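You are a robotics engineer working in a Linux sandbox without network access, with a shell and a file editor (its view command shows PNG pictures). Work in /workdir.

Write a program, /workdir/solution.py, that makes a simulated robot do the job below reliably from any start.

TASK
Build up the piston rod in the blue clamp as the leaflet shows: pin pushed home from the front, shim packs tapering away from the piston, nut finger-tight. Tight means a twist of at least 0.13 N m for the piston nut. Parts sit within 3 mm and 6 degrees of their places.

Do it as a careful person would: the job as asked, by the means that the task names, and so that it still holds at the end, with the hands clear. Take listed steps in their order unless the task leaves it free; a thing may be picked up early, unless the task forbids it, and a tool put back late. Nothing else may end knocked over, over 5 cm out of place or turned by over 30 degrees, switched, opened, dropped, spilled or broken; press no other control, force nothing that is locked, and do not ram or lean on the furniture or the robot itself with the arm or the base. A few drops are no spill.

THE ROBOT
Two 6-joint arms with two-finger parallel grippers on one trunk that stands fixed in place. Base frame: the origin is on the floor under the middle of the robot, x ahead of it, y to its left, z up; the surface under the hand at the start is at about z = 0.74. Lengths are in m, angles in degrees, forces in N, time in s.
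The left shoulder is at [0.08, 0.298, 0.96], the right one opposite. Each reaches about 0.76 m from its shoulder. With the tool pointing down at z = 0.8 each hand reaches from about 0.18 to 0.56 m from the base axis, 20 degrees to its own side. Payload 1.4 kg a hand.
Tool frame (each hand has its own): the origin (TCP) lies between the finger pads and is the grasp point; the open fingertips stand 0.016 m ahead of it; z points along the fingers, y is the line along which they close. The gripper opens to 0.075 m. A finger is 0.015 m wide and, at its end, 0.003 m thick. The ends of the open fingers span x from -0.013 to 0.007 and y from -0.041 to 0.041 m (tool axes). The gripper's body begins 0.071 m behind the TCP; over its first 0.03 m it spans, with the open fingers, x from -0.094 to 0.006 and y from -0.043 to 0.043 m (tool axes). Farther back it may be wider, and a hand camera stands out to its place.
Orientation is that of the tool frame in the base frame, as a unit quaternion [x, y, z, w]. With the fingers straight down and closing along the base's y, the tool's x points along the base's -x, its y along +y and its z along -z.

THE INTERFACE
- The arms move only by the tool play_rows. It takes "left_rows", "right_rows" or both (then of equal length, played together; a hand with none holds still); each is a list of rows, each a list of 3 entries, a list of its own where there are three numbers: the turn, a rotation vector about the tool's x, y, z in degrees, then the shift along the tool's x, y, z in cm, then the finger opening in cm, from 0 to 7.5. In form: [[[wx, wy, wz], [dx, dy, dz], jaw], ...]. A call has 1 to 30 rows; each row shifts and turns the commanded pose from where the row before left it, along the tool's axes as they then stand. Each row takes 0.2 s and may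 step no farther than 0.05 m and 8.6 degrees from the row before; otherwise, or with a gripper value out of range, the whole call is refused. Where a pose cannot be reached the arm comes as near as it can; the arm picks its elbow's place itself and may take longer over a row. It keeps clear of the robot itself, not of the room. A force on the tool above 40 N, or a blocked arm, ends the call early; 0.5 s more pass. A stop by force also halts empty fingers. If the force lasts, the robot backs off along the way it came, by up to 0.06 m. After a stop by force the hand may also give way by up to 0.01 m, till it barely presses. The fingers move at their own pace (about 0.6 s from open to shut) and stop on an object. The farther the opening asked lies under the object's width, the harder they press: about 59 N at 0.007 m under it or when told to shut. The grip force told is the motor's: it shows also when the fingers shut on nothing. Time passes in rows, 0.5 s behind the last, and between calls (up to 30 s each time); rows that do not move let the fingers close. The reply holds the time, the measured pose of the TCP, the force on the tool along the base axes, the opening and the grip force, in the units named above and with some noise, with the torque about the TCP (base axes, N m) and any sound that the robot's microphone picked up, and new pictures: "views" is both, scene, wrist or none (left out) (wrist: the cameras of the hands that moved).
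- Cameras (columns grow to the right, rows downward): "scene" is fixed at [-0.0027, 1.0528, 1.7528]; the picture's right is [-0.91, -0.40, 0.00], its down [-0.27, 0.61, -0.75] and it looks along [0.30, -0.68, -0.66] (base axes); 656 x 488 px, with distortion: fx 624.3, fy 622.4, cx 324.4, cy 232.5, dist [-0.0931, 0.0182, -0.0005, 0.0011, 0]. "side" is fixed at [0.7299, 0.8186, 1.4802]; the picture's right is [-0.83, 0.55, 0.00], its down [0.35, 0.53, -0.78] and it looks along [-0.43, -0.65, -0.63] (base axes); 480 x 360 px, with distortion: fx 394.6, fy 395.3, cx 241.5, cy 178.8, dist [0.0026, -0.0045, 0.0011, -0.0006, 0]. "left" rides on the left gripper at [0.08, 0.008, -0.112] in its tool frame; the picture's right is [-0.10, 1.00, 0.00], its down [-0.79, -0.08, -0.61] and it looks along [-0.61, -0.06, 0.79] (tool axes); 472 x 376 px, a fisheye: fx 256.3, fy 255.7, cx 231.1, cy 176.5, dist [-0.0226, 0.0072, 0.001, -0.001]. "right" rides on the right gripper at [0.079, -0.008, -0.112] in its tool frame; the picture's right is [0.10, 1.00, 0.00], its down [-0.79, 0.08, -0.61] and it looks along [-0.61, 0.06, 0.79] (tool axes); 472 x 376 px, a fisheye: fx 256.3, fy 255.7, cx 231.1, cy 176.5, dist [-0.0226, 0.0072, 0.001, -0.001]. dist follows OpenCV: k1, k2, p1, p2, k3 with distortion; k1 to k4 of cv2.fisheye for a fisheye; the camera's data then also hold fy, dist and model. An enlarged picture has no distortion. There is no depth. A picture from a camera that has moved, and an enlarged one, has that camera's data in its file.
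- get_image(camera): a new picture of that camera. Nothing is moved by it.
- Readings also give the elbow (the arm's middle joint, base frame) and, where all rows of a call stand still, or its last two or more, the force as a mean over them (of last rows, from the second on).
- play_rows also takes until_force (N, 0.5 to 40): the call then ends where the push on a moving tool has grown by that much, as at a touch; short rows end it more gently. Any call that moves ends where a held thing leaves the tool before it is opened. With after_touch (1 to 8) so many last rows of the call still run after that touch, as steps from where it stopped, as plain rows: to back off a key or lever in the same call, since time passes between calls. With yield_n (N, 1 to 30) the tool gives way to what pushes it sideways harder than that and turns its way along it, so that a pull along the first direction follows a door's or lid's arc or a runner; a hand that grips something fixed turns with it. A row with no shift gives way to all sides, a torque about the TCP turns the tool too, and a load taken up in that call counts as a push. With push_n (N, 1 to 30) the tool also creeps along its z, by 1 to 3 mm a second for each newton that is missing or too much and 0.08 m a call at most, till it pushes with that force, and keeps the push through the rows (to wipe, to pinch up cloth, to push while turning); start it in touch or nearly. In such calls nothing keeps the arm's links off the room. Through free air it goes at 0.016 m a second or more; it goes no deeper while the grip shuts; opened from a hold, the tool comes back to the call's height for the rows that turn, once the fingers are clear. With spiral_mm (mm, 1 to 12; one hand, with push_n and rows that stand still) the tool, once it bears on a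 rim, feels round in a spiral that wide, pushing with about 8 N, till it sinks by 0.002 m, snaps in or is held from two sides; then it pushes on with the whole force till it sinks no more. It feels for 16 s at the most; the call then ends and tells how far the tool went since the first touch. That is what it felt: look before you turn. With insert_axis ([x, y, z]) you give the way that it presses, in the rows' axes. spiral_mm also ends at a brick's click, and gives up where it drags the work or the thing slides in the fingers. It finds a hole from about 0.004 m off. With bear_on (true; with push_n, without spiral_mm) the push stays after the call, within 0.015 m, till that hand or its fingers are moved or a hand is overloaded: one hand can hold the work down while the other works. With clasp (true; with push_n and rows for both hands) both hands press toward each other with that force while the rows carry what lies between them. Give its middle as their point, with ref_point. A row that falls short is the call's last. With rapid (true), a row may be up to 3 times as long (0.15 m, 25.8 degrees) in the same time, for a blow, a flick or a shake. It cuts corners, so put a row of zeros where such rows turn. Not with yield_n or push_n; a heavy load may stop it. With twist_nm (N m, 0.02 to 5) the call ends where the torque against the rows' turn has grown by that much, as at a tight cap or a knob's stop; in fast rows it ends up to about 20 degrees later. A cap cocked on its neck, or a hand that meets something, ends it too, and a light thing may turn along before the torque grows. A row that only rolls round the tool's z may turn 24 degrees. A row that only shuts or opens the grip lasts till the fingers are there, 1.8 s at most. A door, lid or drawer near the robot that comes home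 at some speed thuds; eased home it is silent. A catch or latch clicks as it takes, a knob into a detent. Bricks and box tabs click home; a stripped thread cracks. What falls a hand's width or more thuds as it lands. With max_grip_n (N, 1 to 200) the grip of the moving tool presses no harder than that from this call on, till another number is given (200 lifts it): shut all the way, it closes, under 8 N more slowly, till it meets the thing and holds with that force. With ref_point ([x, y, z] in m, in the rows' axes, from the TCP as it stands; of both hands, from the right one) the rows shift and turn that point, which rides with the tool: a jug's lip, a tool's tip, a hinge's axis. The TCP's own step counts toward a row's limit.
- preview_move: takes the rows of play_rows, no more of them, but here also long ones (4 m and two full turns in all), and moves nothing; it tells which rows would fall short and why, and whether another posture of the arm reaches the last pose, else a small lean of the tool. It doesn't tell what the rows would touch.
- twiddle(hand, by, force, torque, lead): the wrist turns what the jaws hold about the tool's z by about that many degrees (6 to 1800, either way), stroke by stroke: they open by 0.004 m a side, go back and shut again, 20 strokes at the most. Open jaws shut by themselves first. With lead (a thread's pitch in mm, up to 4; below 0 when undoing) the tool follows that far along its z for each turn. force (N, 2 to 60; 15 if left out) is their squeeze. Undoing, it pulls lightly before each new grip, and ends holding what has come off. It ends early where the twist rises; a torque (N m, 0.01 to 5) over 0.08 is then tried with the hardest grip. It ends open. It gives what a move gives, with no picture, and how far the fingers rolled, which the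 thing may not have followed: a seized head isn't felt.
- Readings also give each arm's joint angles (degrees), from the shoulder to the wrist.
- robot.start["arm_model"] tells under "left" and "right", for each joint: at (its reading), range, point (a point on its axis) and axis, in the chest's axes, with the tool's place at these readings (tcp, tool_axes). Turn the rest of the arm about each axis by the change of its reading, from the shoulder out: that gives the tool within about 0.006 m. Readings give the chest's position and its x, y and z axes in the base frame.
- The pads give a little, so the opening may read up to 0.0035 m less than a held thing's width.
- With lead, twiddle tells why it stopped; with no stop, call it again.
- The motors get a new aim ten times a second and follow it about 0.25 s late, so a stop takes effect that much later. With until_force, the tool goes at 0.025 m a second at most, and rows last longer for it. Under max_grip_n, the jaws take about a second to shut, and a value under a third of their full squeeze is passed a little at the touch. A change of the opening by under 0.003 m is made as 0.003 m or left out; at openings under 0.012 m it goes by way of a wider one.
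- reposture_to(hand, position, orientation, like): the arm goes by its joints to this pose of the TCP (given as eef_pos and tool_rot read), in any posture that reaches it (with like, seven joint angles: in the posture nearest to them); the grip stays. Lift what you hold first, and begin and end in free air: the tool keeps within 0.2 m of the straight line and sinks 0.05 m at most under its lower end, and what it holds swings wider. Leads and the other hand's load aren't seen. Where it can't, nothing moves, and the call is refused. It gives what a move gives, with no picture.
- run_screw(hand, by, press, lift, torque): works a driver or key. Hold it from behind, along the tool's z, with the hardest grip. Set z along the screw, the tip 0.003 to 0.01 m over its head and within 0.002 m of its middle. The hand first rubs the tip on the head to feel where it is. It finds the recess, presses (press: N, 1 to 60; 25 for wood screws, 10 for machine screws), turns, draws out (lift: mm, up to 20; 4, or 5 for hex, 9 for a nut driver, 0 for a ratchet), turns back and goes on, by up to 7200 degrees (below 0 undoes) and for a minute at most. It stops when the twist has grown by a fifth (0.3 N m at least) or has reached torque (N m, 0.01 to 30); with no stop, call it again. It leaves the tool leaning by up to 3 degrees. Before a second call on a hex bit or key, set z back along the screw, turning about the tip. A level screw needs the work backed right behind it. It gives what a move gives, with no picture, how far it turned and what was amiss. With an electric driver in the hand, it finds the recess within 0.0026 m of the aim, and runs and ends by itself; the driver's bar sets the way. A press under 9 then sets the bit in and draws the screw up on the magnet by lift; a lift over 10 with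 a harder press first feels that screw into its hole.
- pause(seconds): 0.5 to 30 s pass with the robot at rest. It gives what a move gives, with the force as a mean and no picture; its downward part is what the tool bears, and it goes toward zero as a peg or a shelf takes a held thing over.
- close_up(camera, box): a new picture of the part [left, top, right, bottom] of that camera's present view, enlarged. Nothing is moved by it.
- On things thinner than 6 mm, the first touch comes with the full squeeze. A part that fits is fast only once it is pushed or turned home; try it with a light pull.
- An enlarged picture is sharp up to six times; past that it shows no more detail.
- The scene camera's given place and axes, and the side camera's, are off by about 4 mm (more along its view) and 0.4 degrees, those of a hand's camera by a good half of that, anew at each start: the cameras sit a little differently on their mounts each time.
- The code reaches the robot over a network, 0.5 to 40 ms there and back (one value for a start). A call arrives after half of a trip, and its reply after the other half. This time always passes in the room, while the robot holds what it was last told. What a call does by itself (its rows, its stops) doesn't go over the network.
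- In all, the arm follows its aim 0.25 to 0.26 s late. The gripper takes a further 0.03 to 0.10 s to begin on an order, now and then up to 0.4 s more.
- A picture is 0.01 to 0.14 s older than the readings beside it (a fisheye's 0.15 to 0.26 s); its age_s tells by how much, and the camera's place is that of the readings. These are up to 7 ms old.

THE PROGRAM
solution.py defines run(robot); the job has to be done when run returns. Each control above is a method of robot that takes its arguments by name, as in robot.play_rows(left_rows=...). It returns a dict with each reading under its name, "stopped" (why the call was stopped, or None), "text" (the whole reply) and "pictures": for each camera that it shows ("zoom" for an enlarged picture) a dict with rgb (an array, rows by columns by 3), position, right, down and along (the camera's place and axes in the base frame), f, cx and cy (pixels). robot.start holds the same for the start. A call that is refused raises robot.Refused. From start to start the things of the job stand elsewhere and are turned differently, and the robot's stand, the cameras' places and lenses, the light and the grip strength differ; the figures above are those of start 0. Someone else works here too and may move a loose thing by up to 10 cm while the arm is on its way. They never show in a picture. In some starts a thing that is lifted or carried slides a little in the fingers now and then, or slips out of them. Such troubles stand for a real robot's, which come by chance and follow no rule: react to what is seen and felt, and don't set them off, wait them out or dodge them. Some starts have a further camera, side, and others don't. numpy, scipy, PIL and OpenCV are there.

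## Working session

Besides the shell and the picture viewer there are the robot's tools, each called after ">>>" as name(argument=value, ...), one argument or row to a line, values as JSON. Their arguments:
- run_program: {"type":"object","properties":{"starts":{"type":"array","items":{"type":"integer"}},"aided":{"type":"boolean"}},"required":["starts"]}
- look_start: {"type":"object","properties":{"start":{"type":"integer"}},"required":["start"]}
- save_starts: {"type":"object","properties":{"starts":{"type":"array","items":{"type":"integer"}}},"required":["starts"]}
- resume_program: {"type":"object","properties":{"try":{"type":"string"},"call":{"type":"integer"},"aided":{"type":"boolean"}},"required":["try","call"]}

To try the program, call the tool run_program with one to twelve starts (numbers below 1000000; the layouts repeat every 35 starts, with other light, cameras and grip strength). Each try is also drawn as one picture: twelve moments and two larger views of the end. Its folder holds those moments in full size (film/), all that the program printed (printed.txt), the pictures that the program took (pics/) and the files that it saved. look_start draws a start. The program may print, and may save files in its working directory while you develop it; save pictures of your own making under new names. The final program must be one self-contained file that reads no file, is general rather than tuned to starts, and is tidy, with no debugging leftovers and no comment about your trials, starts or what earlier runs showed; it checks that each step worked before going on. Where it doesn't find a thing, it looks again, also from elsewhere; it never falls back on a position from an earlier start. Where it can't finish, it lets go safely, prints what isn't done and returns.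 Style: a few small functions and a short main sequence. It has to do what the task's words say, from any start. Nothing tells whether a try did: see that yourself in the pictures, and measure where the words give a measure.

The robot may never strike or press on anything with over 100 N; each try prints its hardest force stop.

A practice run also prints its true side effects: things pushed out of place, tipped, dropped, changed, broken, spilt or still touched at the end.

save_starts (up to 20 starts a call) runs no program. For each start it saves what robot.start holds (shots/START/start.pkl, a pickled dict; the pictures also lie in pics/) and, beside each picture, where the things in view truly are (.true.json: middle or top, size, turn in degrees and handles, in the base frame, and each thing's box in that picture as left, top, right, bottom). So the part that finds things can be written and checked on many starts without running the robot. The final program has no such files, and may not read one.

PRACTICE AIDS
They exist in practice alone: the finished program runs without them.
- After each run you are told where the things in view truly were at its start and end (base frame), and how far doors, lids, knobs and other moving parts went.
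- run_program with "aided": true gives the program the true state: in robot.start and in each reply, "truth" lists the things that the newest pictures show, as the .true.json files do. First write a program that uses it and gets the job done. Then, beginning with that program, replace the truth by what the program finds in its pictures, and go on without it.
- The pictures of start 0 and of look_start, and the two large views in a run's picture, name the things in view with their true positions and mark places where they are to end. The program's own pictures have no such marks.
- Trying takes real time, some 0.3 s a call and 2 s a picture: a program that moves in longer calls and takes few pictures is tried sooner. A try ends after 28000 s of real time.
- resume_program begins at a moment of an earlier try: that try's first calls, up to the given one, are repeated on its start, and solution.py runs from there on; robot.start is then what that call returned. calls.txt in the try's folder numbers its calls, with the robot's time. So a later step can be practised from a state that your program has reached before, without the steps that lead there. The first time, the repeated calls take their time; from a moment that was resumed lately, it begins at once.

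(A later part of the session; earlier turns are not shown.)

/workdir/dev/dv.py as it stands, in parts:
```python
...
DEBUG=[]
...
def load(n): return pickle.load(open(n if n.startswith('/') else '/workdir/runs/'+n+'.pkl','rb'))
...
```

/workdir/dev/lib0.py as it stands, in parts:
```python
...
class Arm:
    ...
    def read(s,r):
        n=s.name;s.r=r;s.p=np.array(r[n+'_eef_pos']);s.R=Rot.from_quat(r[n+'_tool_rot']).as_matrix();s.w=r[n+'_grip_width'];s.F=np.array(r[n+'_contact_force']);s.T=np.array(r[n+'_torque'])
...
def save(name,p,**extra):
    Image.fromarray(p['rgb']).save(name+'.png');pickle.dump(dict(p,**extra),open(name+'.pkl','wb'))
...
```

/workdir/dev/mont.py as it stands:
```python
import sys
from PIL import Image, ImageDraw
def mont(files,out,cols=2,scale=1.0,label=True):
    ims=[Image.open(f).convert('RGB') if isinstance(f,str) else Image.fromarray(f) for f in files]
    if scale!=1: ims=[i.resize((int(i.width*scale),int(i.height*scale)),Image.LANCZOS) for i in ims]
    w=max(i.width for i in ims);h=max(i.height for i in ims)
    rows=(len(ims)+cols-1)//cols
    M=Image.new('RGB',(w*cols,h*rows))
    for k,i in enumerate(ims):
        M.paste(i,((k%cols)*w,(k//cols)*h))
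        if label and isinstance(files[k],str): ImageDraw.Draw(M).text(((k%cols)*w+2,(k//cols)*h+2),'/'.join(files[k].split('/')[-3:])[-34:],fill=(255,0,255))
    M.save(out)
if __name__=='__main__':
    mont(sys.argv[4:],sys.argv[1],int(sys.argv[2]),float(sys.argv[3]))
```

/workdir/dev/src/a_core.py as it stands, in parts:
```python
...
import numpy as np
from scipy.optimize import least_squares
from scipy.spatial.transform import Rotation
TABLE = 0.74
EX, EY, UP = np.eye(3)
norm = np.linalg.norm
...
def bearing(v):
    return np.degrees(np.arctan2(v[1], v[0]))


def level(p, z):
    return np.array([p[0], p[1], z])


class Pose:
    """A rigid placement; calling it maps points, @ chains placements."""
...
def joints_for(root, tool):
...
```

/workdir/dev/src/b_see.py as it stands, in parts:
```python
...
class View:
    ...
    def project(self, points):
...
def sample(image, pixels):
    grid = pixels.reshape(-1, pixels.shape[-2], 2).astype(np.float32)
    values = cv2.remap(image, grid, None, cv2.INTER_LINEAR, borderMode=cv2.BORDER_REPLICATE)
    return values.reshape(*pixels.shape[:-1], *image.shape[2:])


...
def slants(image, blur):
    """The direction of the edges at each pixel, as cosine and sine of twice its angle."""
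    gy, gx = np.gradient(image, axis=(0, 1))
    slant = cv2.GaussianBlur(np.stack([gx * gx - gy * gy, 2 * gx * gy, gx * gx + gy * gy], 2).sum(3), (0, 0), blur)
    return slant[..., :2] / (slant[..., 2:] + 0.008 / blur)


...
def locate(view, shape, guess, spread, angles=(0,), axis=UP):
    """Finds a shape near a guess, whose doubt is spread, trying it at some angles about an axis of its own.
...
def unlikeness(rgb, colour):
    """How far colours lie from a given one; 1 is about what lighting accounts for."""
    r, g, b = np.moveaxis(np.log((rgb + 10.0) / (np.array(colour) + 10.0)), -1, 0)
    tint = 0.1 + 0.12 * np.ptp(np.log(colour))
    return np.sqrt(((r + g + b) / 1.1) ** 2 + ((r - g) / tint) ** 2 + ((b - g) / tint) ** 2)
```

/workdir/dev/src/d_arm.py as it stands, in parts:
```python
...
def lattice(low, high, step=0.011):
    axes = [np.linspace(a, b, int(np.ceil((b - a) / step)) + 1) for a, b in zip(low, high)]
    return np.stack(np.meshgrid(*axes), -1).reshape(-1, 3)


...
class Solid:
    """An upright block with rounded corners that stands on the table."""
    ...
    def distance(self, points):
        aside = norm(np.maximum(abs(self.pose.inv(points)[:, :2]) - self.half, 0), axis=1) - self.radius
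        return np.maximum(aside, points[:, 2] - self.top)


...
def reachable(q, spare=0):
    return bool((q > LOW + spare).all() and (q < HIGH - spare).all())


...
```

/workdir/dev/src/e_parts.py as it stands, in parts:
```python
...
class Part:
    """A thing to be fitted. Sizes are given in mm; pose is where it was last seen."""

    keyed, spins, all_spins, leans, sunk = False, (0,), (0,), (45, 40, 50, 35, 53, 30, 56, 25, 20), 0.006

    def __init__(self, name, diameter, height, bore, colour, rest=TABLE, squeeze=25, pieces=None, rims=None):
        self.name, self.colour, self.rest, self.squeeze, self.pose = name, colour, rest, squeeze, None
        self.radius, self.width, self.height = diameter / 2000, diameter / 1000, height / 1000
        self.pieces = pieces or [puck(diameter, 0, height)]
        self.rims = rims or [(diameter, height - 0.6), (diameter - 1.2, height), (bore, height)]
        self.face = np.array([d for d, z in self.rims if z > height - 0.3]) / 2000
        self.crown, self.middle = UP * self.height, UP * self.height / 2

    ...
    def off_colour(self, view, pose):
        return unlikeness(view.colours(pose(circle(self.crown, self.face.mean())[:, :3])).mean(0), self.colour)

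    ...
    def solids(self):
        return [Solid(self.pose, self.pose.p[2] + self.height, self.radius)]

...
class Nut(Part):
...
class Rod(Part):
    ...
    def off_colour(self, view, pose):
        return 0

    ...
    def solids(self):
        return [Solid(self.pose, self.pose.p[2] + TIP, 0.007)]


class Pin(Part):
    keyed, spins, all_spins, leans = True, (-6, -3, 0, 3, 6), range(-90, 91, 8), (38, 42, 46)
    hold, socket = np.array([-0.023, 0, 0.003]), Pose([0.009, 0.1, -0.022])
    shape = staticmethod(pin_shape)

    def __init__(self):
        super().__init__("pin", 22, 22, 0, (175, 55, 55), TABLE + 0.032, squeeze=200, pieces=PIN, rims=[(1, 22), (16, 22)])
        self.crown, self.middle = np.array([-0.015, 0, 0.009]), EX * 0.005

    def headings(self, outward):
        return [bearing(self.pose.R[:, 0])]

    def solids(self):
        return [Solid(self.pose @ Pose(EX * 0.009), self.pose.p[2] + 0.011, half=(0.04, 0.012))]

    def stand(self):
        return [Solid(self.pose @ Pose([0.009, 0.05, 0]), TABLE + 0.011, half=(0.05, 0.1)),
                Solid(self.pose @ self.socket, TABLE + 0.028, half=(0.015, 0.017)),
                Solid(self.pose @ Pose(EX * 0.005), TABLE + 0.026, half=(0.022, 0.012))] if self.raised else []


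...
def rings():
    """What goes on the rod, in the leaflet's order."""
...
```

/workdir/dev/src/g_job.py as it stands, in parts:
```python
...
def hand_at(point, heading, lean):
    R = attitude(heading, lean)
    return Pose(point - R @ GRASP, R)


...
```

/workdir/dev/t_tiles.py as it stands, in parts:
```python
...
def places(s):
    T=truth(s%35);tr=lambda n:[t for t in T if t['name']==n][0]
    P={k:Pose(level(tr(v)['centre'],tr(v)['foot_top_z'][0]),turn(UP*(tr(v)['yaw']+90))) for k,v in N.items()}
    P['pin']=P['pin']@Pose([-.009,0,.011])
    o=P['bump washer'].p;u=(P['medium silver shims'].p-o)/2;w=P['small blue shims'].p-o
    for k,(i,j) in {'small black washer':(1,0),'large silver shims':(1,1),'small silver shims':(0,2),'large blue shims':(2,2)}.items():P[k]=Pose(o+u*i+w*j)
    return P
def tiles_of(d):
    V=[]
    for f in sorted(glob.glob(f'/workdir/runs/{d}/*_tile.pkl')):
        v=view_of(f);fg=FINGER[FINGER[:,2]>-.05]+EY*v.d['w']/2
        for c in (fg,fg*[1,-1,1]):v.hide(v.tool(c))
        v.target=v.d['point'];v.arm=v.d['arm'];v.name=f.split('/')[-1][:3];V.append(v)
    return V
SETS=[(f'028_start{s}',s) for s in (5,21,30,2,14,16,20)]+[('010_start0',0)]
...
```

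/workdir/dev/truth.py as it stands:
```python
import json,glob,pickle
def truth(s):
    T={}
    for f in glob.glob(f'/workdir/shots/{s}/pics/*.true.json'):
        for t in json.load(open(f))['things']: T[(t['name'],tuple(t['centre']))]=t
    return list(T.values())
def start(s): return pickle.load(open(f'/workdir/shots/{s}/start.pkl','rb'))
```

```bash
cd /workdir/dev; cat > t_cand2.py <<'EOF'
import pickle,numpy as np,glob
R=[r for f in glob.glob('/workdir/tmp/cand*.pk') for r in pickle.load(open(f,'rb'))]
names=list(dict.fromkeys(r[1] for r in R))
for n in names:
    if n=='nut':continue
    T=[];rank=[]
    for s in (5,21,30,2,14,16,20,0):
        t=[r for r in R if r[0]==s and r[1]==n and r[8]==n]
        rank.append(min([r[2] for r in t],default=-1))
        if t:T.append(max(t,key=lambda r:r[5]))
    W=sorted([r for r in R if r[1]==n and r[8]!=n and not(n=='nut washer' and r[8]=='small black washer')],key=lambda r:-(r[5]-.1*r[6]))[:4]
    if n=='nut washer':
        T=[];rank=[]
        for s in (5,21,30,2,14,16,20,0):
            t=[r for r in R if r[0]==s and r[1]==n and r[8] in(n,'small black washer')];rank.append(min([r[2] for r in t],default=-1))
            if t:T.append(max(t,key=lambda r:r[5]))
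    print('%-20s'%n,'rank',rank,'l>%.2f s>%.2f c<%.1f'%(min(r[4] for r in T),min(r[5] for r in T),max(r[6] for r in T)),'| false',[('%s l%.2f s%.2f c%.1f'%(r[8][:12],r[4],r[5],r[6])) for r in W])
for s in (5,21,30,2,14,16,20,0):
    print(s,[('%d %s l%.2f s%.2f c%.1f'%(r[2],r[8][:8],r[4],r[5],r[6]),r[7].round(3).tolist()) for r in sorted([r for r in R if r[0]==s and r[1]=='nut'],key=lambda r:-r[5])[:3]])
EOF
python3 t_cand2.py
```

```text
pin                  rank [5, 2, 2, -1, 4, 2, 1, 2] l>0.33 s>0.66 c<1.0 | false ['- l0.57 s0.62 c0.2', 'end cover l0.63 s0.51 c0.3', 'end cover l0.54 s0.47 c0.6', 'end cover l0.42 s0.52 c1.1']
bump washer          rank [0, 0, 0, 0, 0, 0, 0, 0] l>0.43 s>0.85 c<1.0 | false ['piston l0.59 s0.85 c1.2', 'piston l0.58 s0.83 c1.5', 'piston l0.64 s0.79 c1.2', 'piston l0.59 s0.83 c1.6']
bump rubber          rank [0, 0, 0, 0, 0, 0, 0, -1] l>0.73 s>0.93 c<1.7 | false ['seal head l0.56 s0.69 c2.8', 'seal head l0.60 s0.67 c2.8', 'seal head l0.58 s0.67 c2.9', 'seal head l0.52 s0.69 c3.2']
end cover            rank [0, 0, 0, 0, 0, 0, 0, 0] l>0.69 s>0.92 c<1.7 | false ['seal head l0.26 s0.72 c4.7', 'seal head l0.38 s0.68 c4.3', 'seal head l0.32 s0.68 c4.4', 'seal head l0.31 s0.71 c4.7']
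seal head            rank [0, 0, 0, 0, 0, 0, 0, -1] l>0.83 s>0.85 c<0.9 | false ['- l0.73 s0.75 c0.3', 'large silver l0.51 s0.41 c0.7', 'medium silve l0.51 s0.47 c1.4', 'large silver l0.61 s0.40 c0.7']
rod seal             rank [0, 0, 0, 0, 0, 0, 0, 4] l>0.53 s>0.94 c<1.1 | false ['seal head l0.62 s0.88 c2.3', 'seal head l0.58 s0.86 c2.6', '- l0.49 s0.82 c2.3', 'seal head l0.60 s0.82 c2.4']
seal keeper          rank [0, 0, 0, 0, 0, 0, 0, 0] l>0.77 s>0.82 c<1.4 | false ['bump rubber l0.59 s0.82 c1.7', 'stop plate l0.55 s0.72 c1.9', 'bump rubber l0.45 s0.67 c1.5', 'bump rubber l0.44 s0.67 c1.6']
spring               rank [1, 2, 2, 1, 4, 4, 4, 2] l>0.58 s>0.70 c<1.3 | false ['- l0.55 s0.45 c0.4', '- l0.52 s0.47 c0.6', 'large blue s l0.60 s0.41 c0.3', '- l0.58 s0.64 c2.8']
spring collar        rank [0, 0, 0, 0, 0, 0, 0, -1] l>0.70 s>0.81 c<1.3 | false ['seal head l0.91 s0.75 c0.2', 'seal head l0.82 s0.77 c0.9', '- l0.51 s0.69 c0.6', 'medium silve l0.64 s0.66 c0.4']
stop plate           rank [0, 0, 0, 0, 0, 0, 0, 0] l>0.60 s>0.85 c<0.8 | false ['bump rubber l0.39 s0.74 c0.3', 'bump rubber l0.59 s0.67 c0.4', 'seal keeper l0.64 s0.86 c2.4', 'seal keeper l0.60 s0.88 c2.7']
small blue shims     rank [0, 0, 0, 0, 0, 0, 0, 0] l>0.75 s>0.91 c<1.1 | false ['spring l0.45 s0.90 c1.2', 'spring l0.52 s0.82 c0.7', 'spring l0.49 s0.81 c0.8', 'spring l0.45 s0.85 c1.2']
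large blue shims     rank [0, 0, 0, 0, 0, 0, 0, 0] l>0.49 s>0.96 c<1.1 | false ['large silver l0.38 s1.00 c3.5', 'large silver l0.39 s0.96 c3.1', 'large silver l0.39 s1.00 c3.6', 'large silver l0.39 s0.99 c3.6']
piston               rank [0, 0, 0, 1, 0, 0, 1, 0] l>0.76 s>0.79 c<1.5 | false ['seal head l0.75 s0.82 c1.0', 'seal head l0.77 s0.79 c0.8', 'seal head l0.75 s0.82 c1.2', 'seal head l0.68 s0.80 c1.2']
large silver shims   rank [3, 5, 3, 2, 0, 1, 1, 0] l>0.62 s>0.92 c<1.1 | false ['spring colla l0.67 s0.87 c1.0', 'spring colla l0.65 s0.79 c0.6', 'seal head l0.81 s0.73 c0.4', 'seal head l0.78 s0.72 c0.6']
medium silver shims  rank [5, 4, 3, 2, 2, 2, 4, 0] l>0.63 s>0.91 c<1.3 | false ['seal head l0.81 s0.97 c0.7', 'seal head l0.81 s0.93 c0.4', 'seal head l0.75 s0.95 c0.7', 'seal head l0.73 s0.94 c1.0']
small silver shims   rank [6, 5, 3, 4, 4, 3, 4, 1] l>0.55 s>0.89 c<0.9 | false ['- l0.71 s0.80 c0.9', '- l0.56 s0.72 c0.3', '- l0.54 s0.74 c0.6', '- l0.54 s0.76 c0.8']
nut washer           rank [0, 0, 0, 0, 0, 0, 0, 0] l>0.75 s>0.64 c<1.3 | false ['- l0.55 s0.83 c2.3', '- l0.57 s0.74 c1.9', 'seal head l0.70 s0.74 c2.0', '- l0.50 s0.76 c2.2']
5 [('3 - l0.71 s0.80 c1.6', [0.215, 0.195, 0.741]), ('2 - l0.73 s0.75 c0.5', [0.222, 0.19, 0.742]), ('10 - l0.57 s0.71 c1.9', [0.391, -0.077, 0.74])]
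21 [('4 - l0.67 s0.86 c1.7', [0.448, 0.213, 0.741]), ('7 - l0.64 s0.80 c1.5', [0.445, 0.212, 0.74]), ('3 - l0.75 s0.74 c0.8', [0.45, 0.211, 0.742])]
30 [('2 - l0.74 s0.88 c0.7', [0.515, 0.324, 0.74]), ('6 - l0.62 s0.65 c2.0', [0.494, 0.191, 0.74]), ('5 - l0.64 s0.59 c1.2', [0.493, 0.19, 0.739])]
2 [('5 - l0.69 s0.88 c1.3', [0.406, 0.383, 0.74]), ('2 - l0.73 s0.80 c1.1', [0.405, 0.386, 0.741]), ('1 - l0.77 s0.79 c0.8', [0.409, 0.384, 0.74])]
14 [('3 - l0.66 s0.83 c1.4', [0.391, 0.368, 0.74]), ('1 - l0.73 s0.83 c0.8', [0.393, 0.371, 0.741]), ('7 - l0.58 s0.76 c1.2', [0.388, 0.371, 0.741])]
16 [('1 - l0.67 s0.78 c1.4', [0.349, 0.267, 0.74]), ('4 - l0.60 s0.76 c2.5', [0.351, 0.268, 0.741]), ('7 - l0.59 s0.73 c1.7', [0.502, 0.022, 0.74])]
20 [('1 - l0.67 s0.83 c1.1', [0.28, 0.336, 0.741]), ('9 - l0.57 s0.73 c1.2', [0.42, 0.022, 0.739]), ('8 - l0.58 s0.67 c1.6', [0.345, 0.017, 0.741])]
0 [('0 - l0.74 s0.79 c0.9', [0.353, 0.386, 0.741]), ('8 - l0.50 s0.77 c1.8', [0.528, 0.034, 0.74]), ('10 - l0.50 s0.66 c2.3', [0.53, 0.036, 0.741])]
```

```bash
cd /workdir/dev; cat > t_crop.py <<'EOF'
from t_tiles import *
s=int(sys.argv[1]);d=[d for d,k in SETS if k==s][0];V=tiles_of(d);P=places(s);p=P[sys.argv[2]].p;print(p,bearing(P[sys.argv[2]].R[:,0]))
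ims=[]
for v in V:
    u=v.project(p[None])[0]
    if 0<u[0]<472 and 0<u[1]<472:
        im=np.pad(v.rgb*(.5+.5*v.clear[...,None]),((70,70),(70,70),(0,0))).astype(np.uint8)[int(u[1]):int(u[1])+140,int(u[0]):int(u[0])+140];ims.append(cv2.resize(im[::-1,::-1],(280,280),interpolation=cv2.INTER_CUBIC));print(v.name,u,v.target)
Image.fromarray(np.hstack(ims)).save('/workdir/tmp/a.jpg')
EOF
python3 t_crop.py 2 pin; python3 - <<'EOF'
import pickle
for r in pickle.load(open('/workdir/tmp/cand2.pk','rb')):
    if r[1]=='pin':print(r[2],r[3],'%.2f %.2f %.1f'%r[4:7],r[7].round(3),r[8])
import glob
R=[r for f in glob.glob('/workdir/tmp/cand*.pk') for r in pickle.load(open(f,'rb'))]
for r in R:
    if r[1] in('small silver shims','nut washer','spring collar','seal head') and r[8]=='-' and r[5]>.68:print(r[0],r[1],r[3],'%.2f %.2f %.1f'%r[4:7],r[7].round(3),round(r[9],3))
EOF
```

```text
[0.556  0.3109 0.772 ] 26.999999999999993
069 [240.5948 151.4588] [0.68 0.3  0.74]
072 [250.1304 336.5516] [0.5  0.3  0.74]
075 [254.5433 436.6739] [0.31 0.3  0.74]
0 091 0.71 0.41 2.6 [ 0.664 -0.021  0.775] -
1 081 0.70 0.45 1.3 [ 0.667 -0.006  0.773] -
2 094 0.68 0.30 1.5 [ 0.67  -0.025  0.774] end cover
3 084 0.67 0.43 1.3 [ 0.674 -0.009  0.773] end cover
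4 060 0.39 0.57 4.2 [0.415 0.622 0.773] bump rubber
5 063 0.38 0.45 4.4 [0.419 0.628 0.77 ] bump rubber
6 063 0.37 0.33 4.4 [0.442 0.529 0.772] -
7 091 0.36 0.30 4.5 [ 0.43  -0.115  0.773] small black washer
8 060 0.36 0.42 4.9 [0.433 0.527 0.773] -
9 091 0.36 0.34 4.6 [ 0.405 -0.191  0.772] seal keeper
10 088 0.34 0.47 4.7 [ 0.432 -0.093  0.773] small black washer
11 088 0.34 0.43 4.6 [ 0.39  -0.205  0.772] seal keeper
20 small silver shims 093 0.62 0.80 1.3 [ 0.604 -0.06   0.762] 0.16
20 small silver shims 096 0.61 0.77 1.2 [ 0.604 -0.066  0.763] 0.157
20 small silver shims 096 0.54 0.76 0.8 [ 0.742 -0.106  0.765] 0.274
30 spring collar 096 0.57 0.70 2.0 [0.745 0.089 0.741] 0.202
30 small silver shims 096 0.59 0.74 1.7 [0.729 0.094 0.762] 0.188
30 small silver shims 078 0.51 0.76 1.2 [0.823 0.373 0.762] 0.242
30 nut washer 096 0.51 0.71 2.3 [0.729 0.095 0.762] 0.186
0 seal head 061 0.73 0.75 0.3 [0.668 0.308 0.738] 0.026
0 spring collar 061 0.64 0.73 1.6 [0.674 0.309 0.743] 0.026
0 spring collar 080 0.53 0.72 2.7 [ 0.709 -0.101  0.742] 0.184
0 small silver shims 080 0.66 0.79 1.2 [ 0.695 -0.109  0.763] 0.169
0 small silver shims 080 0.57 0.70 0.5 [0.823 0.03  0.764] 0.294
5 spring collar 106 0.61 0.70 2.2 [ 0.691 -0.204  0.741] 0.163
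5 small silver shims 106 0.71 0.80 0.9 [ 0.677 -0.204  0.763] 0.148
5 small silver shims 109 0.62 0.72 1.2 [ 0.674 -0.201  0.762] 0.146
5 small silver shims 106 0.61 0.71 0.9 [ 0.785 -0.073  0.762] 0.218
5 nut washer 106 0.55 0.83 2.3 [ 0.676 -0.203  0.763] 0.148
21 small silver shims 092 0.60 0.68 1.2 [ 0.796 -0.162  0.762] 0.256
21 nut washer 092 0.50 0.76 2.2 [ 0.795 -0.161  0.761] 0.255
2 spring collar 084 0.57 0.71 1.7 [0.793 0.124 0.74 ] 0.185
2 spring collar 066 0.51 0.69 0.6 [0.83  0.411 0.742] 0.174
2 small silver shims 084 0.57 0.76 1.3 [0.775 0.13  0.762] 0.18
2 small silver shims 069 0.54 0.74 0.6 [0.814 0.424 0.763] 0.153
2 nut washer 066 0.48 0.69 2.6 [0.809 0.407 0.763] 0.161
14 spring collar 092 0.54 0.71 2.2 [ 0.775 -0.19   0.74 ] 0.238
14 small silver shims 092 0.61 0.76 1.5 [ 0.757 -0.188  0.762] 0.22
14 small silver shims 095 0.54 0.79 1.6 [ 0.751 -0.188  0.761] 0.214
14 nut washer 092 0.57 0.74 1.9 [ 0.756 -0.19   0.761] 0.219
14 nut washer 095 0.53 0.70 1.8 [ 0.75  -0.19   0.761] 0.213
16 small silver shims 067 0.56 0.72 0.3 [0.816 0.228 0.761] 0.124
```

View /workdir/tmp/a.jpg

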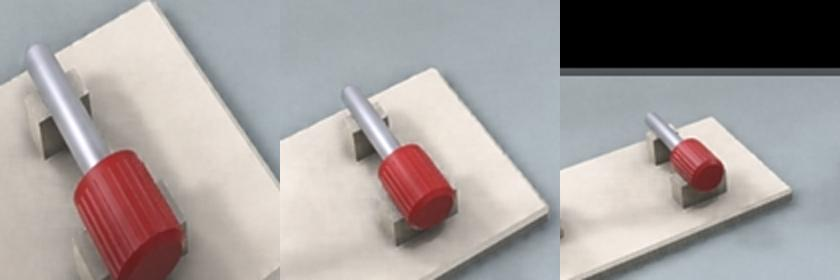

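```bash
cd /workdir/dev; python3 - <<'EOF'
import re
s=open('src/a_core.py').read().replace('from scipy.optimize import least_squares','from scipy.optimize import least_squares, linear_sum_assignment');open('src/a_core.py','w').write(s)
s=open('src/e_parts.py').read()
s=s.replace('''    keyed, spins, all_spins, leans, sunk = False, (0,), (0,), (45, 40, 50, 35, 53, 30, 56, 25, 20), 0.006
''','''    keyed, ringed, spins, all_spins, sunk = False, True, (0,), (0,), 0.006
    leans = (45, 40, 50, 35, 53, 30, 56, 25, 20)
''').replace('''    keyed, spins, all_spins, leans = True, (-6, -3, 0, 3, 6), range(-90, 91, 8), (38, 42, 46)
''','''    keyed, ringed, spins, all_spins, leans = True, False, (-6, -3, 0, 3, 6), range(-90, 91, 8), (38, 42, 46)
''')
open('src/e_parts.py','w').write(s)
EOF
cat > src/f_find.py <<'EOF'
# ----------------------------------------------------------------- finding

TILE, CELL = 0.16, 0.0012


def likely_spots(view, part, rest):
    """The spots in a view that look like the top of a part that lies at the height rest, with their likelihoods."""
    z = rest + part.crown[2]
    points = lattice(level(view.target - TILE, z), level(view.target + TILE, z), CELL)
    points = points.reshape(int(np.sqrt(len(points))), -1, 3)
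    pixels = view.project(points)
    soft, seen = sample(view.soft, pixels), cv2.erode(sample(view.clear, pixels), np.ones((15, 15)))
    slant, (y, x) = slants(soft, 0.6), np.mgrid[-21:22, -21:22] * CELL + 1e-9
    r = np.hypot(x, y)
    rims = sum(np.exp(-((r - radius) / CELL) ** 2) for radius in part.face)
    face = abs(r - part.face.mean()) < np.ptp(part.face) * 0.4
    edges = sum(cv2.filter2D(slant[..., k], -1, rims * way / r ** 2 / rims.sum())
                for k, way in enumerate((x * x - y * y, 2 * x * y))) if part.ringed else 0.7
    score = edges - 0.12 * unlikeness(cv2.filter2D(soft ** 2 - 4, -1, face / face.sum()), part.colour) - 9.0 * (seen == 0)
    peaks = (score == cv2.dilate(score, np.ones((21, 21)))) & (score > 0.25)
    return [(likelihood, level(spot, rest), view) for likelihood, spot in zip(score[peaks], points[peaks])]


def sightings_of(views, part, rest, known):
    """Tries a part's outline at the likeliest spots outside the known solids. Gives rows of score, part and pose."""
    tried, doubt = [], 0.002 + 0.5 * norm(part.crown[:2])
    spots = sorted((spot for view in views for spot in likely_spots(view, part, rest)), key=lambda row: -row[0])
    for likelihood, spot, view in spots:
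        if (len(tried) < 9 and sum(norm(spot - other) < 0.03 for other in tried) < 2
                and all(solid.distance(level(spot, TABLE)[None]) > 0.005 for solid in known)):
            tried.append(spot)
            pose, share = locate(view, part.resting, Pose(spot), [0.7, 0.7, 8, doubt, doubt, 0.003], part.all_spins)
            yield share + 0.5 * likelihood - 0.1 * part.off_colour(view, pose), part, pose


def find_parts(views, kinds, known):
    """The poses of those parts that the views show; kinds are pairs of a part and a height at which it may lie."""
    sightings = sorted((row for kind in kinds for row in sightings_of(views, *kind, known)), key=lambda row: -row[0])
    pegged = [pose.p for _, part, pose in sightings if part.ringed and pose.p[2] > TABLE + 0.016][:12]
    parts, places, best = list(dict(kinds)), [], {}
    for score, part, pose in sightings:
        if part.ringed and pose.p[2] > TABLE + 0.016 and len(pegged) > 6:
            score -= 0.3 * (norm(pose.p - np.median(pegged, 0)) > 0.2)
        place = next((k for k, p in enumerate(places) if norm((pose.p - p)[:2]) < 0.025), len(places))
        places += [pose.p] * (place == len(places))
        best.setdefault((parts.index(part), place), (score, pose))
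        #~ DEBUG.append((part.name,score,pose))
    gains = np.zeros((len(parts), len(places)))
    for cell, (score, _) in best.items():
        gains[cell] = max(score - 0.75, 0)
    return {parts[i]: best[i, k][1] for i, k in zip(*linear_sum_assignment(-gains)) if gains[i, k] > 0}


EOF
cat > t_find.py <<'EOF'
from t_tiles import *
for d,s in SETS:
    if len(sys.argv)>1 and str(s) not in sys.argv[1:]:continue
    V=tiles_of(d);P=places(s);P['nut washer']=P['small black washer'];parts=[Pin(),Nut()]+rings();DEBUG.clear();t=time.time()
    c=Pose(*pickle.load(open(f'/workdir/runs/{d}/clamp.pk','rb'))) if s else Pose([.48,.09,.74])
    F=find_parts(V,[(p,p.rest) for p in parts],[Solid(c,.76,0,(.05,.07))]);o='== start %d t %.1f'%(s,time.time()-t)
    for p in parts:
        ref=P[p.name].p if p.name in P else F[p].p if p in F else UP*0
        rows=[(norm((r[2].p-ref)[:2])<.026,r[1]) for r in DEBUG if r[0]==p.name]
        T=max([r for ok,r in rows if ok],default=0);W=max([r for ok,r in rows if not ok],default=0);good=p in F and norm((F[p].p-ref)[:2])<.026
        if not good or T<1 or W>T-.1:o+='\n  %-20s %s true %.2f false %.2f %s'%(p.name,'ok' if good else 'BAD',T,W,p in F and F[p].p.round(3))
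        if p.name=='pin' and good:o+='  yaw err %.1f'%(bearing(F[p].R[:,0])-bearing(P[p.name].R[:,0]))
    print(o)
EOF
export OMP_NUM_THREADS=1 OPENBLAS_NUM_THREADS=1; (python3 t_find.py 5 21 30 2 & python3 t_find.py 14 16 20 0; wait); python3 -c "
from t_tiles import *
P=places(0);print(P['bump washer'].p,P['medium silver shims'].p,P['small blue shims'].p)"
```

```text
== start 14 t 32.7  yaw err 0.6
  spring               ok true 0.94 false 0.69 [0.748 0.222 0.738]
== start 16 t 30.7  yaw err -0.2
  nut                  ok true 0.98 false 0.75 [0.349 0.267 0.74 ]
  nut washer           ok true 0.98 false 0.41 [ 0.588 -0.145  0.762]
== start 20 t 30.8  yaw err 0.3
  spring collar        ok true 1.15 false 1.09 [0.224 0.404 0.738]
  piston               ok true 1.18 false 1.09 [0.357 0.249 0.739]
== start 0 t 24.3  yaw err 1.0
  bump rubber          BAD true 0.00 false 0.49 False
  spring collar        BAD true 0.00 false 0.91 False
== start 5 t 31.4  yaw err -0.3
== start 21 t 31.5  yaw err 0.2
== start 30 t 30.6  yaw err -0.5
  spring               ok true 0.97 false 0.62 [0.605 0.235 0.74 ]
== start 2 t 30.1  yaw err 0.6
[ 0.486 -0.106  0.762] [ 0.369 -0.19   0.762] [ 0.528 -0.164  0.762]
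```

```bash
cd /workdir/dev; cat feas.py; cat truth.py; head -c 400 clamps.json; python3 - <<'EOF'
from truth import *
for t in truth(0):print(t['name'],t['centre'],t['size'],t['yaw'],t['foot_top_z'])
EOF
```

```text
from dv import *
from truth import *
exec(open('xc.py').read());exec(open('xb.py').read())
class R: pass
def layout(s):
    r=R();r.start=start(s);r.start['truth']=T=truth(s)
    if 'left' not in r.start['pictures']: print('nopic')
    b=Bench(r);b.arms=[Arm(r,'left',1),Arm(r,'right',-1)];b.clamp=rough_clamp(r)
    tr=lambda n:[t for t in T if t['name']==n][0]
    def put(part,t,dz=0):part.pose=Pose(level(t['centre'],t['foot_top_z'][0]+dz),turn(UP*(t['yaw']+90)))
    put(b.rod,tr('eyed piston rod'));put(b.pin,tr('clamp pin'),.011);b.pin.pose=b.pin.pose@Pose(EX*-.009)
    N={'bump washer':'bump washer','bump rubber':'bump rubber','end cover':'end cover','seal head':'seal head','rod seal':'rod seal','seal keeper':'seal keeper','spring':'top-out spring','spring collar':'spring collar','stop plate':'stop plate','small blue shims':'small shim pack','piston':'banded piston','medium silver shims':'medium shim pack'}
    P={p.name:p for p in b.rings}
    for k,v in N.items():put(P[k],tr(v))
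    o=P['bump washer'].pose.p;u=(P['medium silver shims'].pose.p-o)/2;w=P['small blue shims'].pose.p-o
    for k,(i,j) in {'small black washer':(1,0),'large silver shims':(1,1),'small silver shims':(0,2),'large blue shims':(2,2)}.items():P[k].pose=Pose(o+u*i+w*j)
    b.loose.remove(b.nut)
    b.fixed=[Solid(b.clamp,.757,0,(.05,.07)),Solid(b.rod.pose@Pose([0,-.05,0]),.751,0,(.05,.1)),Solid(Pose(o+u+w,P['bump washer'].pose.R),.748,0,(.11,.11))]
    return b
if __name__=='__main__':
  for s in map(int,sys.argv[1:]):
    b=layout(s);foot=b.clamp@Pose(UP*(BLOCK[2]-POCKET_DEPTH));out=[]
    def rep(p,x):
        out.append('%s:%s'%(p.name[:9],'NONE(%.2f,%.2f)'%tuple(p.pose.p[:2]) if not x else x[0].name[0]+'%d'%np.degrees(np.arccos(-x[1].R[2,2])+1e-4)) if not x or len(out)<3 or -x[1].R[2,2]>.72 else (x[0].name[0]+'%d'%np.degrees(np.arccos(-x[1].R[2,2])+1e-4)))
        b.loose.remove(p)
    b.fixed.append(Solid(b.clamp,.8,0,BLOCK[:2]));sock=b.rod.solids()[1]
    rep(b.rod,plan(b,b.rod,foot,[UP*0,UP*.04],True));b.fixed.append(sock)
    b.built=[Solid(foot,.978,.007),b.fixed.pop(-2)]
    rep(b.pin,plan(b,b.pin,b.clamp@Pose([-.022,0,.046]),[EX*0,EX*-.055],True));b.fixed+=[b.built.pop(),Solid(b.clamp@Pose(EX*-.037),.797,0,(.015,.011))]
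    z=SEAT
    for p in b.rings:
        if p.name=='stop plate':z=.16
        low=max(z+.008-TIP,-.09)
        rep(p,plan(b,p,foot@Pose(UP*TIP),[UP*.02,UP*low]));z+=p.height
    print(s,b.clamp.p[:2],' '.join(out),flush=True)
import json,glob,pickle
def truth(s):
    T={}
    for f in glob.glob(f'/workdir/shots/{s}/pics/*.true.json'):
        for t in json.load(open(f))['things']: T[(t['name'],tuple(t['centre']))]=t
    return list(T.values())
def start(s): return pickle.load(open(f'/workdir/shots/{s}/start.pkl','rb'))
{"0": [0.47962672811059903, 0.108889400921659], "1": [0.42321216126900196, -0.06313813615333772], "2": [0.5224472769409038, 0.1131633835457706], "3": [0.4776878612716763, 0.03354142581888253], "4": [0.43214667580534616, -0.028610006854009606], "5": [0.4375101763907734, -0.017165535956580713], "6": [0.3851036315323295, 0.03169884853852967], "7": [0.4252372413793103, 0.08515724137931036], "8": [0.48eyed piston rod [0.516, 0.453, 0.852] [0.024, 0.02, 0.204] -101.0 [0.75, 0.954]
clamp pin [0.497, 0.355, 0.772] [0.022, 0.078, 0.022] -101.0 [0.761, 0.783]
bump washer [0.486, -0.106, 0.763] [0.038, 0.038, 0.003] -54.0 [0.762, 0.765]
bump rubber [0.287, 0.233, 0.755] [0.036, 0.036, 0.03] -47.0 [0.74, 0.77]
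end cover [0.366, 0.159, 0.746] [0.046, 0.046, 0.012] 50.0 [0.74, 0.752]
seal head [0.673, 0.283, 0.751] [0.04, 0.04, 0.022] 22.0 [0.74, 0.762]
rod seal [0.314, 0.071, 0.744] [0.026, 0.026, 0.009] -46.0 [0.74, 0.749]
seal keeper [0.411, -0.249, 0.763] [0.032, 0.032, 0.003] -54.0 [0.762, 0.765]
top-out spring [0.327, 0.471, 0.755] [0.023, 0.023, 0.03] 113.0 [0.74, 0.77]
spring collar [0.311, 0.351, 0.744] [0.028, 0.028, 0.009] -98.0 [0.74, 0.749]
stop plate [0.512, -0.265, 0.764] [0.03, 0.03, 0.004] -54.0 [0.762, 0.766]
small shim pack [0.528, -0.164, 0.763] [0.023, 0.023, 0.002] -54.0 [0.762, 0.764]
large shim pack [0.454, -0.307, 0.763] [0.035, 0.035, 0.002] -54.0 [0.762, 0.764]
banded piston [0.388, 0.3, 0.747] [0.04, 0.04, 0.014] 71.0 [0.74, 0.754]
large shim pack [0.47, -0.206, 0.763] [0.035, 0.035, 0.002] -54.0 [0.762, 0.764]
medium shim pack [0.369, -0.19, 0.763] [0.028, 0.028, 0.002] -54.0 [0.762, 0.764]
```

```bash
cd /workdir/dev; cat > t_span.py <<'EOF'
from dv import *
import json
C=json.load(open('clamps.json'))
for s,(x,y) in C.items():
    o=[]
    for side in(1,-1):
        root=np.array([.06,.3*side,.96]);c=np.array([x,y-.02,.978]);out=bearing(c-root);r=[]
        for lean in (20,30,38,45,50,55,60):
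            H=out+np.arange(-110,111,2);Q=[joints_for(root,hand_at(c,h,lean)) for h in H];ok=np.array([reachable(q,4) for q in Q])
            a=b=55
            if not ok[55]:r.append('  0');continue
            while a>0 and ok[a-1]:a-=1
            while b<110 and ok[b+1]:b+=1
            r.append('%3d'%(2*(b-a)))
        o.append('%.2f '%norm((c-root)[:2])+' '.join(r))
    print('%2s'%s,' | '.join(o))
EOF
python3 t_span.py
```

```text
 0 0.47  92 128 136 140 144 144 144 | 0.57   0   0  44  84 100 108 116
 1 0.53   0  64 104 120 124 132 136 | 0.42 136 148 152 152 152 148 148
 2 0.51   0 100 124 132 136 140 140 | 0.61   0   0   0  44  72  88 100
 3 0.51   0 100 124 132 136 140 140 | 0.52   0  72 108 124 128 132 136
 4 0.51   0  96 120 132 136 136 140 | 0.45 116 136 144 148 148 148 148
 5 0.51   0 100 124 132 136 140 140 | 0.46 104 132 140 144 144 144 144
 6 0.43 128 144 148 148 148 148 148 | 0.45 112 136 144 148 148 148 148
 7 0.43 128 144 148 148 148 148 148 | 0.52   0  84 112 128 132 136 140
 8 0.55   0   0  80 104 112 120 124 | 0.50   0 112 128 136 140 140 140
 9 0.47  88 124 136 140 144 144 144 | 0.49  52 116 132 136 140 140 144
10 0.59   0   0   0  64  84  96 108 | 0.60   0   0   0  52  76  92 104
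11 0.53   0  64 104 120 128 132 136 | 0.48  76 120 132 140 140 144 144
12 0.51   0 100 124 132 136 140 140 | 0.45 108 136 144 144 148 148 148
13 0.44 124 140 148 148 148 148 148 | 0.51   0  88 116 128 132 136 140
14 0.56   0   0  60  92 104 112 120 | 0.56   0   0  72 100 108 116 124
15 0.39 152 156 156 156 152 152 148 | 0.49  60 116 132 136 140 140 144
16 0.53   0  64 104 120 128 132 136 | 0.59   0   0   0  64  84  96 108
17 0.46 108 136 140 144 144 148 144 | 0.58   0   0  24  76  92 104 112
18 0.48  76 124 136 140 140 144 144 | 0.47  84 124 136 140 144 144 144
19 0.37 164 160 160 156 156 152 148 | 0.52   0  84 116 128 132 136 140
20 0.40 152 156 156 156 152 152 148 | 0.47  84 124 136 140 144 144 144
21 0.56   0   0  68  96 108 116 124 | 0.52   0  72 108 120 128 132 136
22 0.54   0   0  84 108 116 124 128 | 0.42 136 148 152 152 152 148 148
23 0.48  80 124 136 140 144 144 144 | 0.49  48 116 132 136 140 140 144
24 0.55   0   0  80 104 112 120 124 | 0.50   0 104 124 132 136 140 140
25 0.46 100 132 140 144 144 144 144 | 0.59   0   0   0  64  84  96 108
26 0.49  48 116 132 136 140 140 144 | 0.54   0  16  88 108 116 124 128
27 0.51   0  92 120 128 136 136 140 | 0.53   0  64 104 120 128 132 136
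28 0.51   0  88 116 128 132 136 140 | 0.53   0  60 104 120 124 132 136
29 0.51   0  92 120 128 136 136 140 | 0.63   0   0   0   0  44  68  84
30 0.49   0 112 128 136 140 140 140 | 0.61   0   0   0  32  64  84  96
31 0.49   0 112 128 136 140 140 140 | 0.45 116 136 144 148 148 148 148
32 0.46 100 132 140 144 144 144 144 | 0.48  72 120 132 140 140 144 144
33 0.54   0  24  92 112 120 124 128 | 0.48  68 120 132 140 140 144 144
34 0.46 104 132 140 144 144 148 144 | 0.58   0   0   8  72  92 104 112
35 0.48  76 124 136 140 140 144 144 | 0.58   0   0  40  80  96 108 116
36 0.54   0  16  88 108 116 124 128 | 0.43 128 144 148 148 148 148 148
```

```bash
cd /workdir/runs; ls -d 02*; cut -c1-150 025*/log.txt | head -60; echo; cut -c1-150 027*/log.txt | tail -30; cat ../dev/t_nut.py
```

```text
020_start0
021_start0
022_start0
023_start0
024_start0
025_start0
026_start0
027_start0
028_start14
028_start16
028_start2
028_start20
028_start21
028_start30
028_start5
#1030 down [ 0.3 -0.2 -5.1] h 33.1 aim 0.5 F [-1.5 -0.2 -1. ] T 0.01 w 0.0162
#1031 turn 0 None [ 1.8  1.1 -6. ] h -86.3 aim 0.2 F [-3.3  0.6 -1.6] T 0.04 w 0.0162
#1039 grip [ 0.1 -1.2 -2.9] h 33.1 aim -0.3 F [0.  0.6 0.4] T -0.02 w 0.0164
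#1040 turn 1 None [ 0.4 -2.  -3.9] h -85.2 aim -0.2 F [-2.3  0.  -0.4] T 0.04 w 0.0164
#1048 grip [ 0.4 -0.7 -4. ] h 34.2 aim -0.0 F [ 0.6 -0.3 -0.2] T -0.06 w 0.0164
#1049 turn 2 None [ 0.6  0.3 -4.6] h -84.4 aim 0.1 F [-1.2 -0.3  0.1] T 0.01 w 0.0164
#1056 grip [-0.3 -0.5 -5.9] h 35.2 aim -0.1 F [ 0.8 -1.2  0.6] T -0.02 w 0.0164
#1057 turn 3 None [-0.1  1.6 -6.6] h -83.3 aim 0.1 F [-2.2  0.6 -2.9] T 0.04 w 0.0164
#1063 grip [ 0.1 -1.2 -5.8] h 36.4 aim -0.4 F [ 0.3  0.8 -0.2] T 0.0 w 0.0164
#1064 turn 4 None [-0.4 -1.2 -6.7] h -82.1 aim -0.0 F [ 0.4 -1.  -0.1] T 0.01 w 0.0164
#1072 grip [ 0.3 -0.5 -3.2] h 38.2 aim -0.2 F [ 0.4 -0.8  0. ] T -0.01 w 0.016
#1073 turn 5 None [ 0.2  0.1 -3.8] h -80.1 aim -0.2 F [-1.5 -0.4 -1.1] T 0.05 w 0.016
#1079 grip [ 1.4 -0.5 -4.7] h 39.3 aim 0.0 F [0.1 0.  0.2] T 0.03 w 0.0164
#1080 turn 6 None [ 0.1 -0.6 -5.7] h -79.5 aim 0.2 F [-2.3 -0.2  0.1] T 0.05 w 0.0164
#1087 grip [ 0.7 -1.  -8. ] h 41.2 aim -0.6 F [-0.2  0.6  0.2] T -0.03 w 0.0164
#1088 turn 7 None [-0.4 -0.6 -8.6] h -77.7 aim 0.5 F [-1.4 -1.  -1.7] T 0.03 w 0.0164
#1099 grip [ 0.6 -0.9 -7. ] h 41.6 aim 0.3 F [ 0.4 -1.   0.8] T 0.01 w 0.0164
#1100 turn 8 None [ 2.2 -0.9 -7.9] h -77.0 aim -0.0 F [-3.1  1.   0.2] T 0.01 w 0.0164
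#1113 grip [  0.3  -0.2 -12.2] h 43.1 aim -0.1 F [ 0.3 -0.7  0.4] T -0.02 w 0.0164
#1114 turn 9 None [ -1.2  -0.3 -12.9] h -75.5 aim -0.2 F [-0.2 -0.6 -0.4] T -0.02 w 0.0164
#1120 grip [ 1.1 -0.6 -7.4] h 44.2 aim -0.3 F [ 0.3  0.2 -0.5] T 0.01 w 0.0164
#1121 turn 10 None [-1.3 -0.4 -7.8] h -74.6 aim -0.1 F [-2.   0.2 -0.6] T 0.03 w 0.0164
#1132 grip [  0.5   0.  -12.9] h 45.9 aim -0.3 F [-0.8  0.6  0.3] T -0.01 w 0.0164
#1133 turn 11 None [ -1.    0.  -13.4] h -72.2 aim -0.5 F [-0.9 -0.1  0.8] T 0.04 w 0.0164
#1138 grip [-0.4 -1.2 -9.1] h 47.1 aim -0.5 F [-1.2  0.8  0.2] T -0.03 w 0.0164
#1139 turn 12 None [-2.2 -0.  -9.9] h -71.2 aim 0.1 F [-3.3  0.3 -0.7] T 0.04 w 0.0164
#1151 grip [ 0.6 -0.2 -9. ] h 49.2 aim -0.2 F [-0.6  1.3 -0.2] T -0.01 w 0.0164
#1152 turn 13 None [-0.7 -0.7 -9.6] h -69.8 aim 0.0 F [-1.5 -0.3 -0.2] T 0.06 w 0.0164
  #1157 play_rows {} STOP None ['left hand out of reach, approached as far as the arm can: row 1 (row 1: joint 4 at its end (1 is at the shoulder); sh
  #1159 play_rows {} STOP None ['left hand out of reach, approached as far as the arm can: row 1 (row 1: joint 4 at its end (1 is at the shoulder); sh
  #1161 play_rows {} STOP None ['left hand out of reach, approached as far as the arm can: row 1 (row 1: joint 4 at its end (1 is at the shoulder); sh
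#1163 grip [  0.1  -0.  -13. ] h 49.8 aim 2.8 F [-0.4  0.9  0.4] T 0.0 w 0.0164
  #1164 play_rows {'twist_nm': 0.12} STOP stopped in row 3 (left hand): the torque grew by the amount asked; the commanded pose is now the measured on
#1164 turn 14 stopped in row 3 (left hand): the torque grew by the amount asked; the commanded pose is now the measured one [  2.5  -1.6 -12.6] h 47.6
STASH seated call 1166

#1285 turn [-3.1 -0.5 -4.6] h -61.4 aim 0.2 F [-3.   0.8 -0.7] T 0.0 w 0.0
#1294 grip [ -0.6  -0.2 -10.5] h -1.5 aim 0.3 F [-2.3  0.3  0.2] T 0.0 w 0.0186
#1298 turn [  1.7   1.3 -10.7] h -40.4 aim -1.0 F [-0.2 -0.5 -0.3] T 0.12 w 0.0164
#1299 turn [  1.8   1.4 -10.8] h -49.9 aim -1.6 F [-1.6  0.3 -0.9] T 0.15 w 0.017
#1300 turn [  1.2   2.3 -10.5] h -59.9 aim -1.6 F [ 0.7 -0.5  0.3] T 0.13 w 0.018
#1306 grip [-0.2 -0.1 -9.5] h 0.2 aim 0.3 F [-0.5 -0.1 -0.6] T 0.01 w 0.018
#1307 turn [ 0.6 -1.6 -9.5] h -9.0 aim -0.6 F [-1.4 -0.3 -0.3] T 0.13 w 0.0184
#1311 turn [ 0.2  1.9 -9.6] h -48.2 aim -1.5 F [-1.1  0.3  0.6] T 0.19 w 0.0164
#1312 turn [ 1.1  2.  -9.1] h -58.4 aim -1.2 F [ 0.5  0.8 -0.3] T 0.18 w 0.0176
#1318 grip [ -1.2  -0.9 -10.1] h 1.9 aim 0.2 F [-0.7 -1.  -0.3] T 0.1 w 0.0178
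#1323 turn [ -1.5   3.3 -10. ] h -46.6 aim -1.3 F [-1.1  0.2 -1.7] T 0.15 w 0.0164
#1324 turn [-0.2  4.3 -9.5] h -56.9 aim -1.0 F [-1.6  1.4 -1.2] T 0.17 w 0.0168
#1330 grip [ -0.6  -1.3 -10.2] h 2.8 aim 0.4 F [-2.4  2.3  0.8] T 0.0 w 0.0176
#1331 turn [ 1.1 -0.4 -9.7] h -5.8 aim -1.0 F [ 2.1 -1.7  0.3] T 0.16 w 0.0184
#1332 turn [  1.6   0.1 -10. ] h -16.3 aim -0.6 F [-1.4  0.9  0.2] T 0.14 w 0.0186
#1334 turn [ 1.1 -0.  -9.7] h -36.5 aim -0.4 F [ 1.4 -0.2  1.5] T -0.16 w 0.0168
#1335 turn [ 0.7  1.3 -9.9] h -45.7 aim -1.1 F [ 2.7 -1.5 -0.2] T 0.17 w 0.0164
#1336 turn [ 1.6  1.5 -9.5] h -55.1 aim -1.7 F [-0.3  0.  -0.3] T 0.25 w 0.0172
#1342 grip [-0.8 -1.  -9. ] h 4.8 aim 0.0 F [-1.4  0.6 -0.3] T 0.12 w 0.0172
#1343 turn [ 0.5 -0.6 -7.8] h -4.3 aim -0.9 F [ 0.5 -1.7  0.3] T 0.19 w 0.0178
  #1344 play_rows {} STOP stopped in row 2 (left hand): the held thing left the tool; the commanded pose is now the measured one ['stopped in row 2 (l
#1348 turn [-3.2 -0.2 -2.9] h -55.5 aim 0.1 F [-1.9 -0.4 -0.5] T 0.01 w 0.0
#1354 grip [ -1.2  -1.2 -10. ] h 4.9 aim -0.2 F [-0.9 -0.4 -0.5] T 0.12 w 0.0168
#1355 turn [-0.7 -0.1 -8.6] h -4.2 aim -1.1 F [ 2.1 -1.6  0.8] T 0.26 w 0.0176
  #1356 play_rows {} STOP stopped in row 2 (left hand): the held thing left the tool; the commanded pose is now the measured one ['stopped in row 2 (l
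#1360 turn [-2.5  1.6 -5.1] h -54.6 aim -0.2 F [ 1.8 -1.1  0.7] T 0.03 w 0.0
#1370 grip [-0.5 -0.9 -9.2] h 5.1 aim -0.0 F [-0.3 -1.   0.7] T 0.12 w 0.0166
#1371 turn [ 0.4  0.1 -8.8] h -4.1 aim -0.7 F [-1.8 -1.   0.2] T 0.23 w 0.0176
  #1372 play_rows {} STOP stopped in row 2 (left hand): the held thing left the tool; the commanded pose is now the measured one ['stopped in row 2 (l
#1376 turn [-2.7  0.4 -3.6] h -55.6 aim 0.1 F [-2.2  1.3 -0.2] T 0.05 w 0.0
from dv import *
def hexagon(d): return circle(UP*0,d/2000,6)[:,:2]
def make(x):
    h,bv,hole=x
    def shape(eye):
        body=prism(hexagon(19.63),bv/1000,(h-bv)/1000,eye,9)
        far=np.arange(len(body))<54
        body=body[~far|(body[:,:2]@unit(eye[:2])>0)]
        return np.vstack([body,polygon(hexagon(19.63-2*bv/.866),h/1000,8),polygon(hexagon(hole),h/1000,5)])
    return shape
V=[view_of('022_start0/'+n) for n in ('920_nut','923_nut')]
P=[]
for v in V:
    p,sh=locate(v,make([8.6,.7,12]),Pose([.361,.3736,.74]),[.7,.7,8,.006,.006,.003],range(0,60,10));print(p.p,turn_of(p.R),sh);P.append(p)
x,P,e=multi(V,make,[8.6,.7,12],P,[1,.5,1],w0=4,tilt=1);print(x,e,[(p.p,turn_of(p.R)) for p in P])
ims=[drawn(v,(make(x),p))[::-1,::-1][130:320,90:300] for v,p in zip(V,P)]
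def make(x):
    h,bv,bore=x
    return lambda eye:np.vstack([silhouette([puck(19,0,h,bv)],eye),near_arcs([(19,h-bv),(19-2*bv,h),(bore,h)],eye)])
V=[view_of('022_start0/'+n) for n in ('912_smallblackwasher','915_smallblackwasher')];P=[]
for v in V:
    p,sh=locate(v,make([4,.6,11.3]),Pose([.4342,-.1446,.762]),[.7,.7,8,.006,.006,.003]);print(p.p,turn_of(p.R),sh);P.append(p)
x,P,e=multi(V,make,[4,.6,11.3],P,[1,.5,1],w0=4,tilt=1);print(x,e,[(p.p,turn_of(p.R)) for p in P])
ims+=[drawn(v,(make(x),p))[::-1,::-1][110:300,80:290] for v,p in zip(V,P)]
def make(x):
    h,bore=x
    return lambda eye:np.vstack([silhouette([puck(21,0,h,0)],eye),near_arcs([(21,h),(bore,h)],eye)])
V=[view_of(n) for n in ('022_start0/903_smallsilvershims','022_start0/906_smallsilvershims','019_start0/908_smallsilvers_take')];P=[]
for v in V:
    p,sh=locate(v,make([1.75,10.3]),Pose([.5776,-.2169,.762]),[.7,.7,8,.006,.006,.003]);print(p.p,turn_of(p.R),sh);P.append(p)
x,P,e=multi(V,make,[1.75,10.3],P,[1,1],w0=4,tilt=1);print(x,e,[(p.p,turn_of(p.R)) for p in P])
mont(ims,'/workdir/tmp/a.jpg',4,1.2)
```

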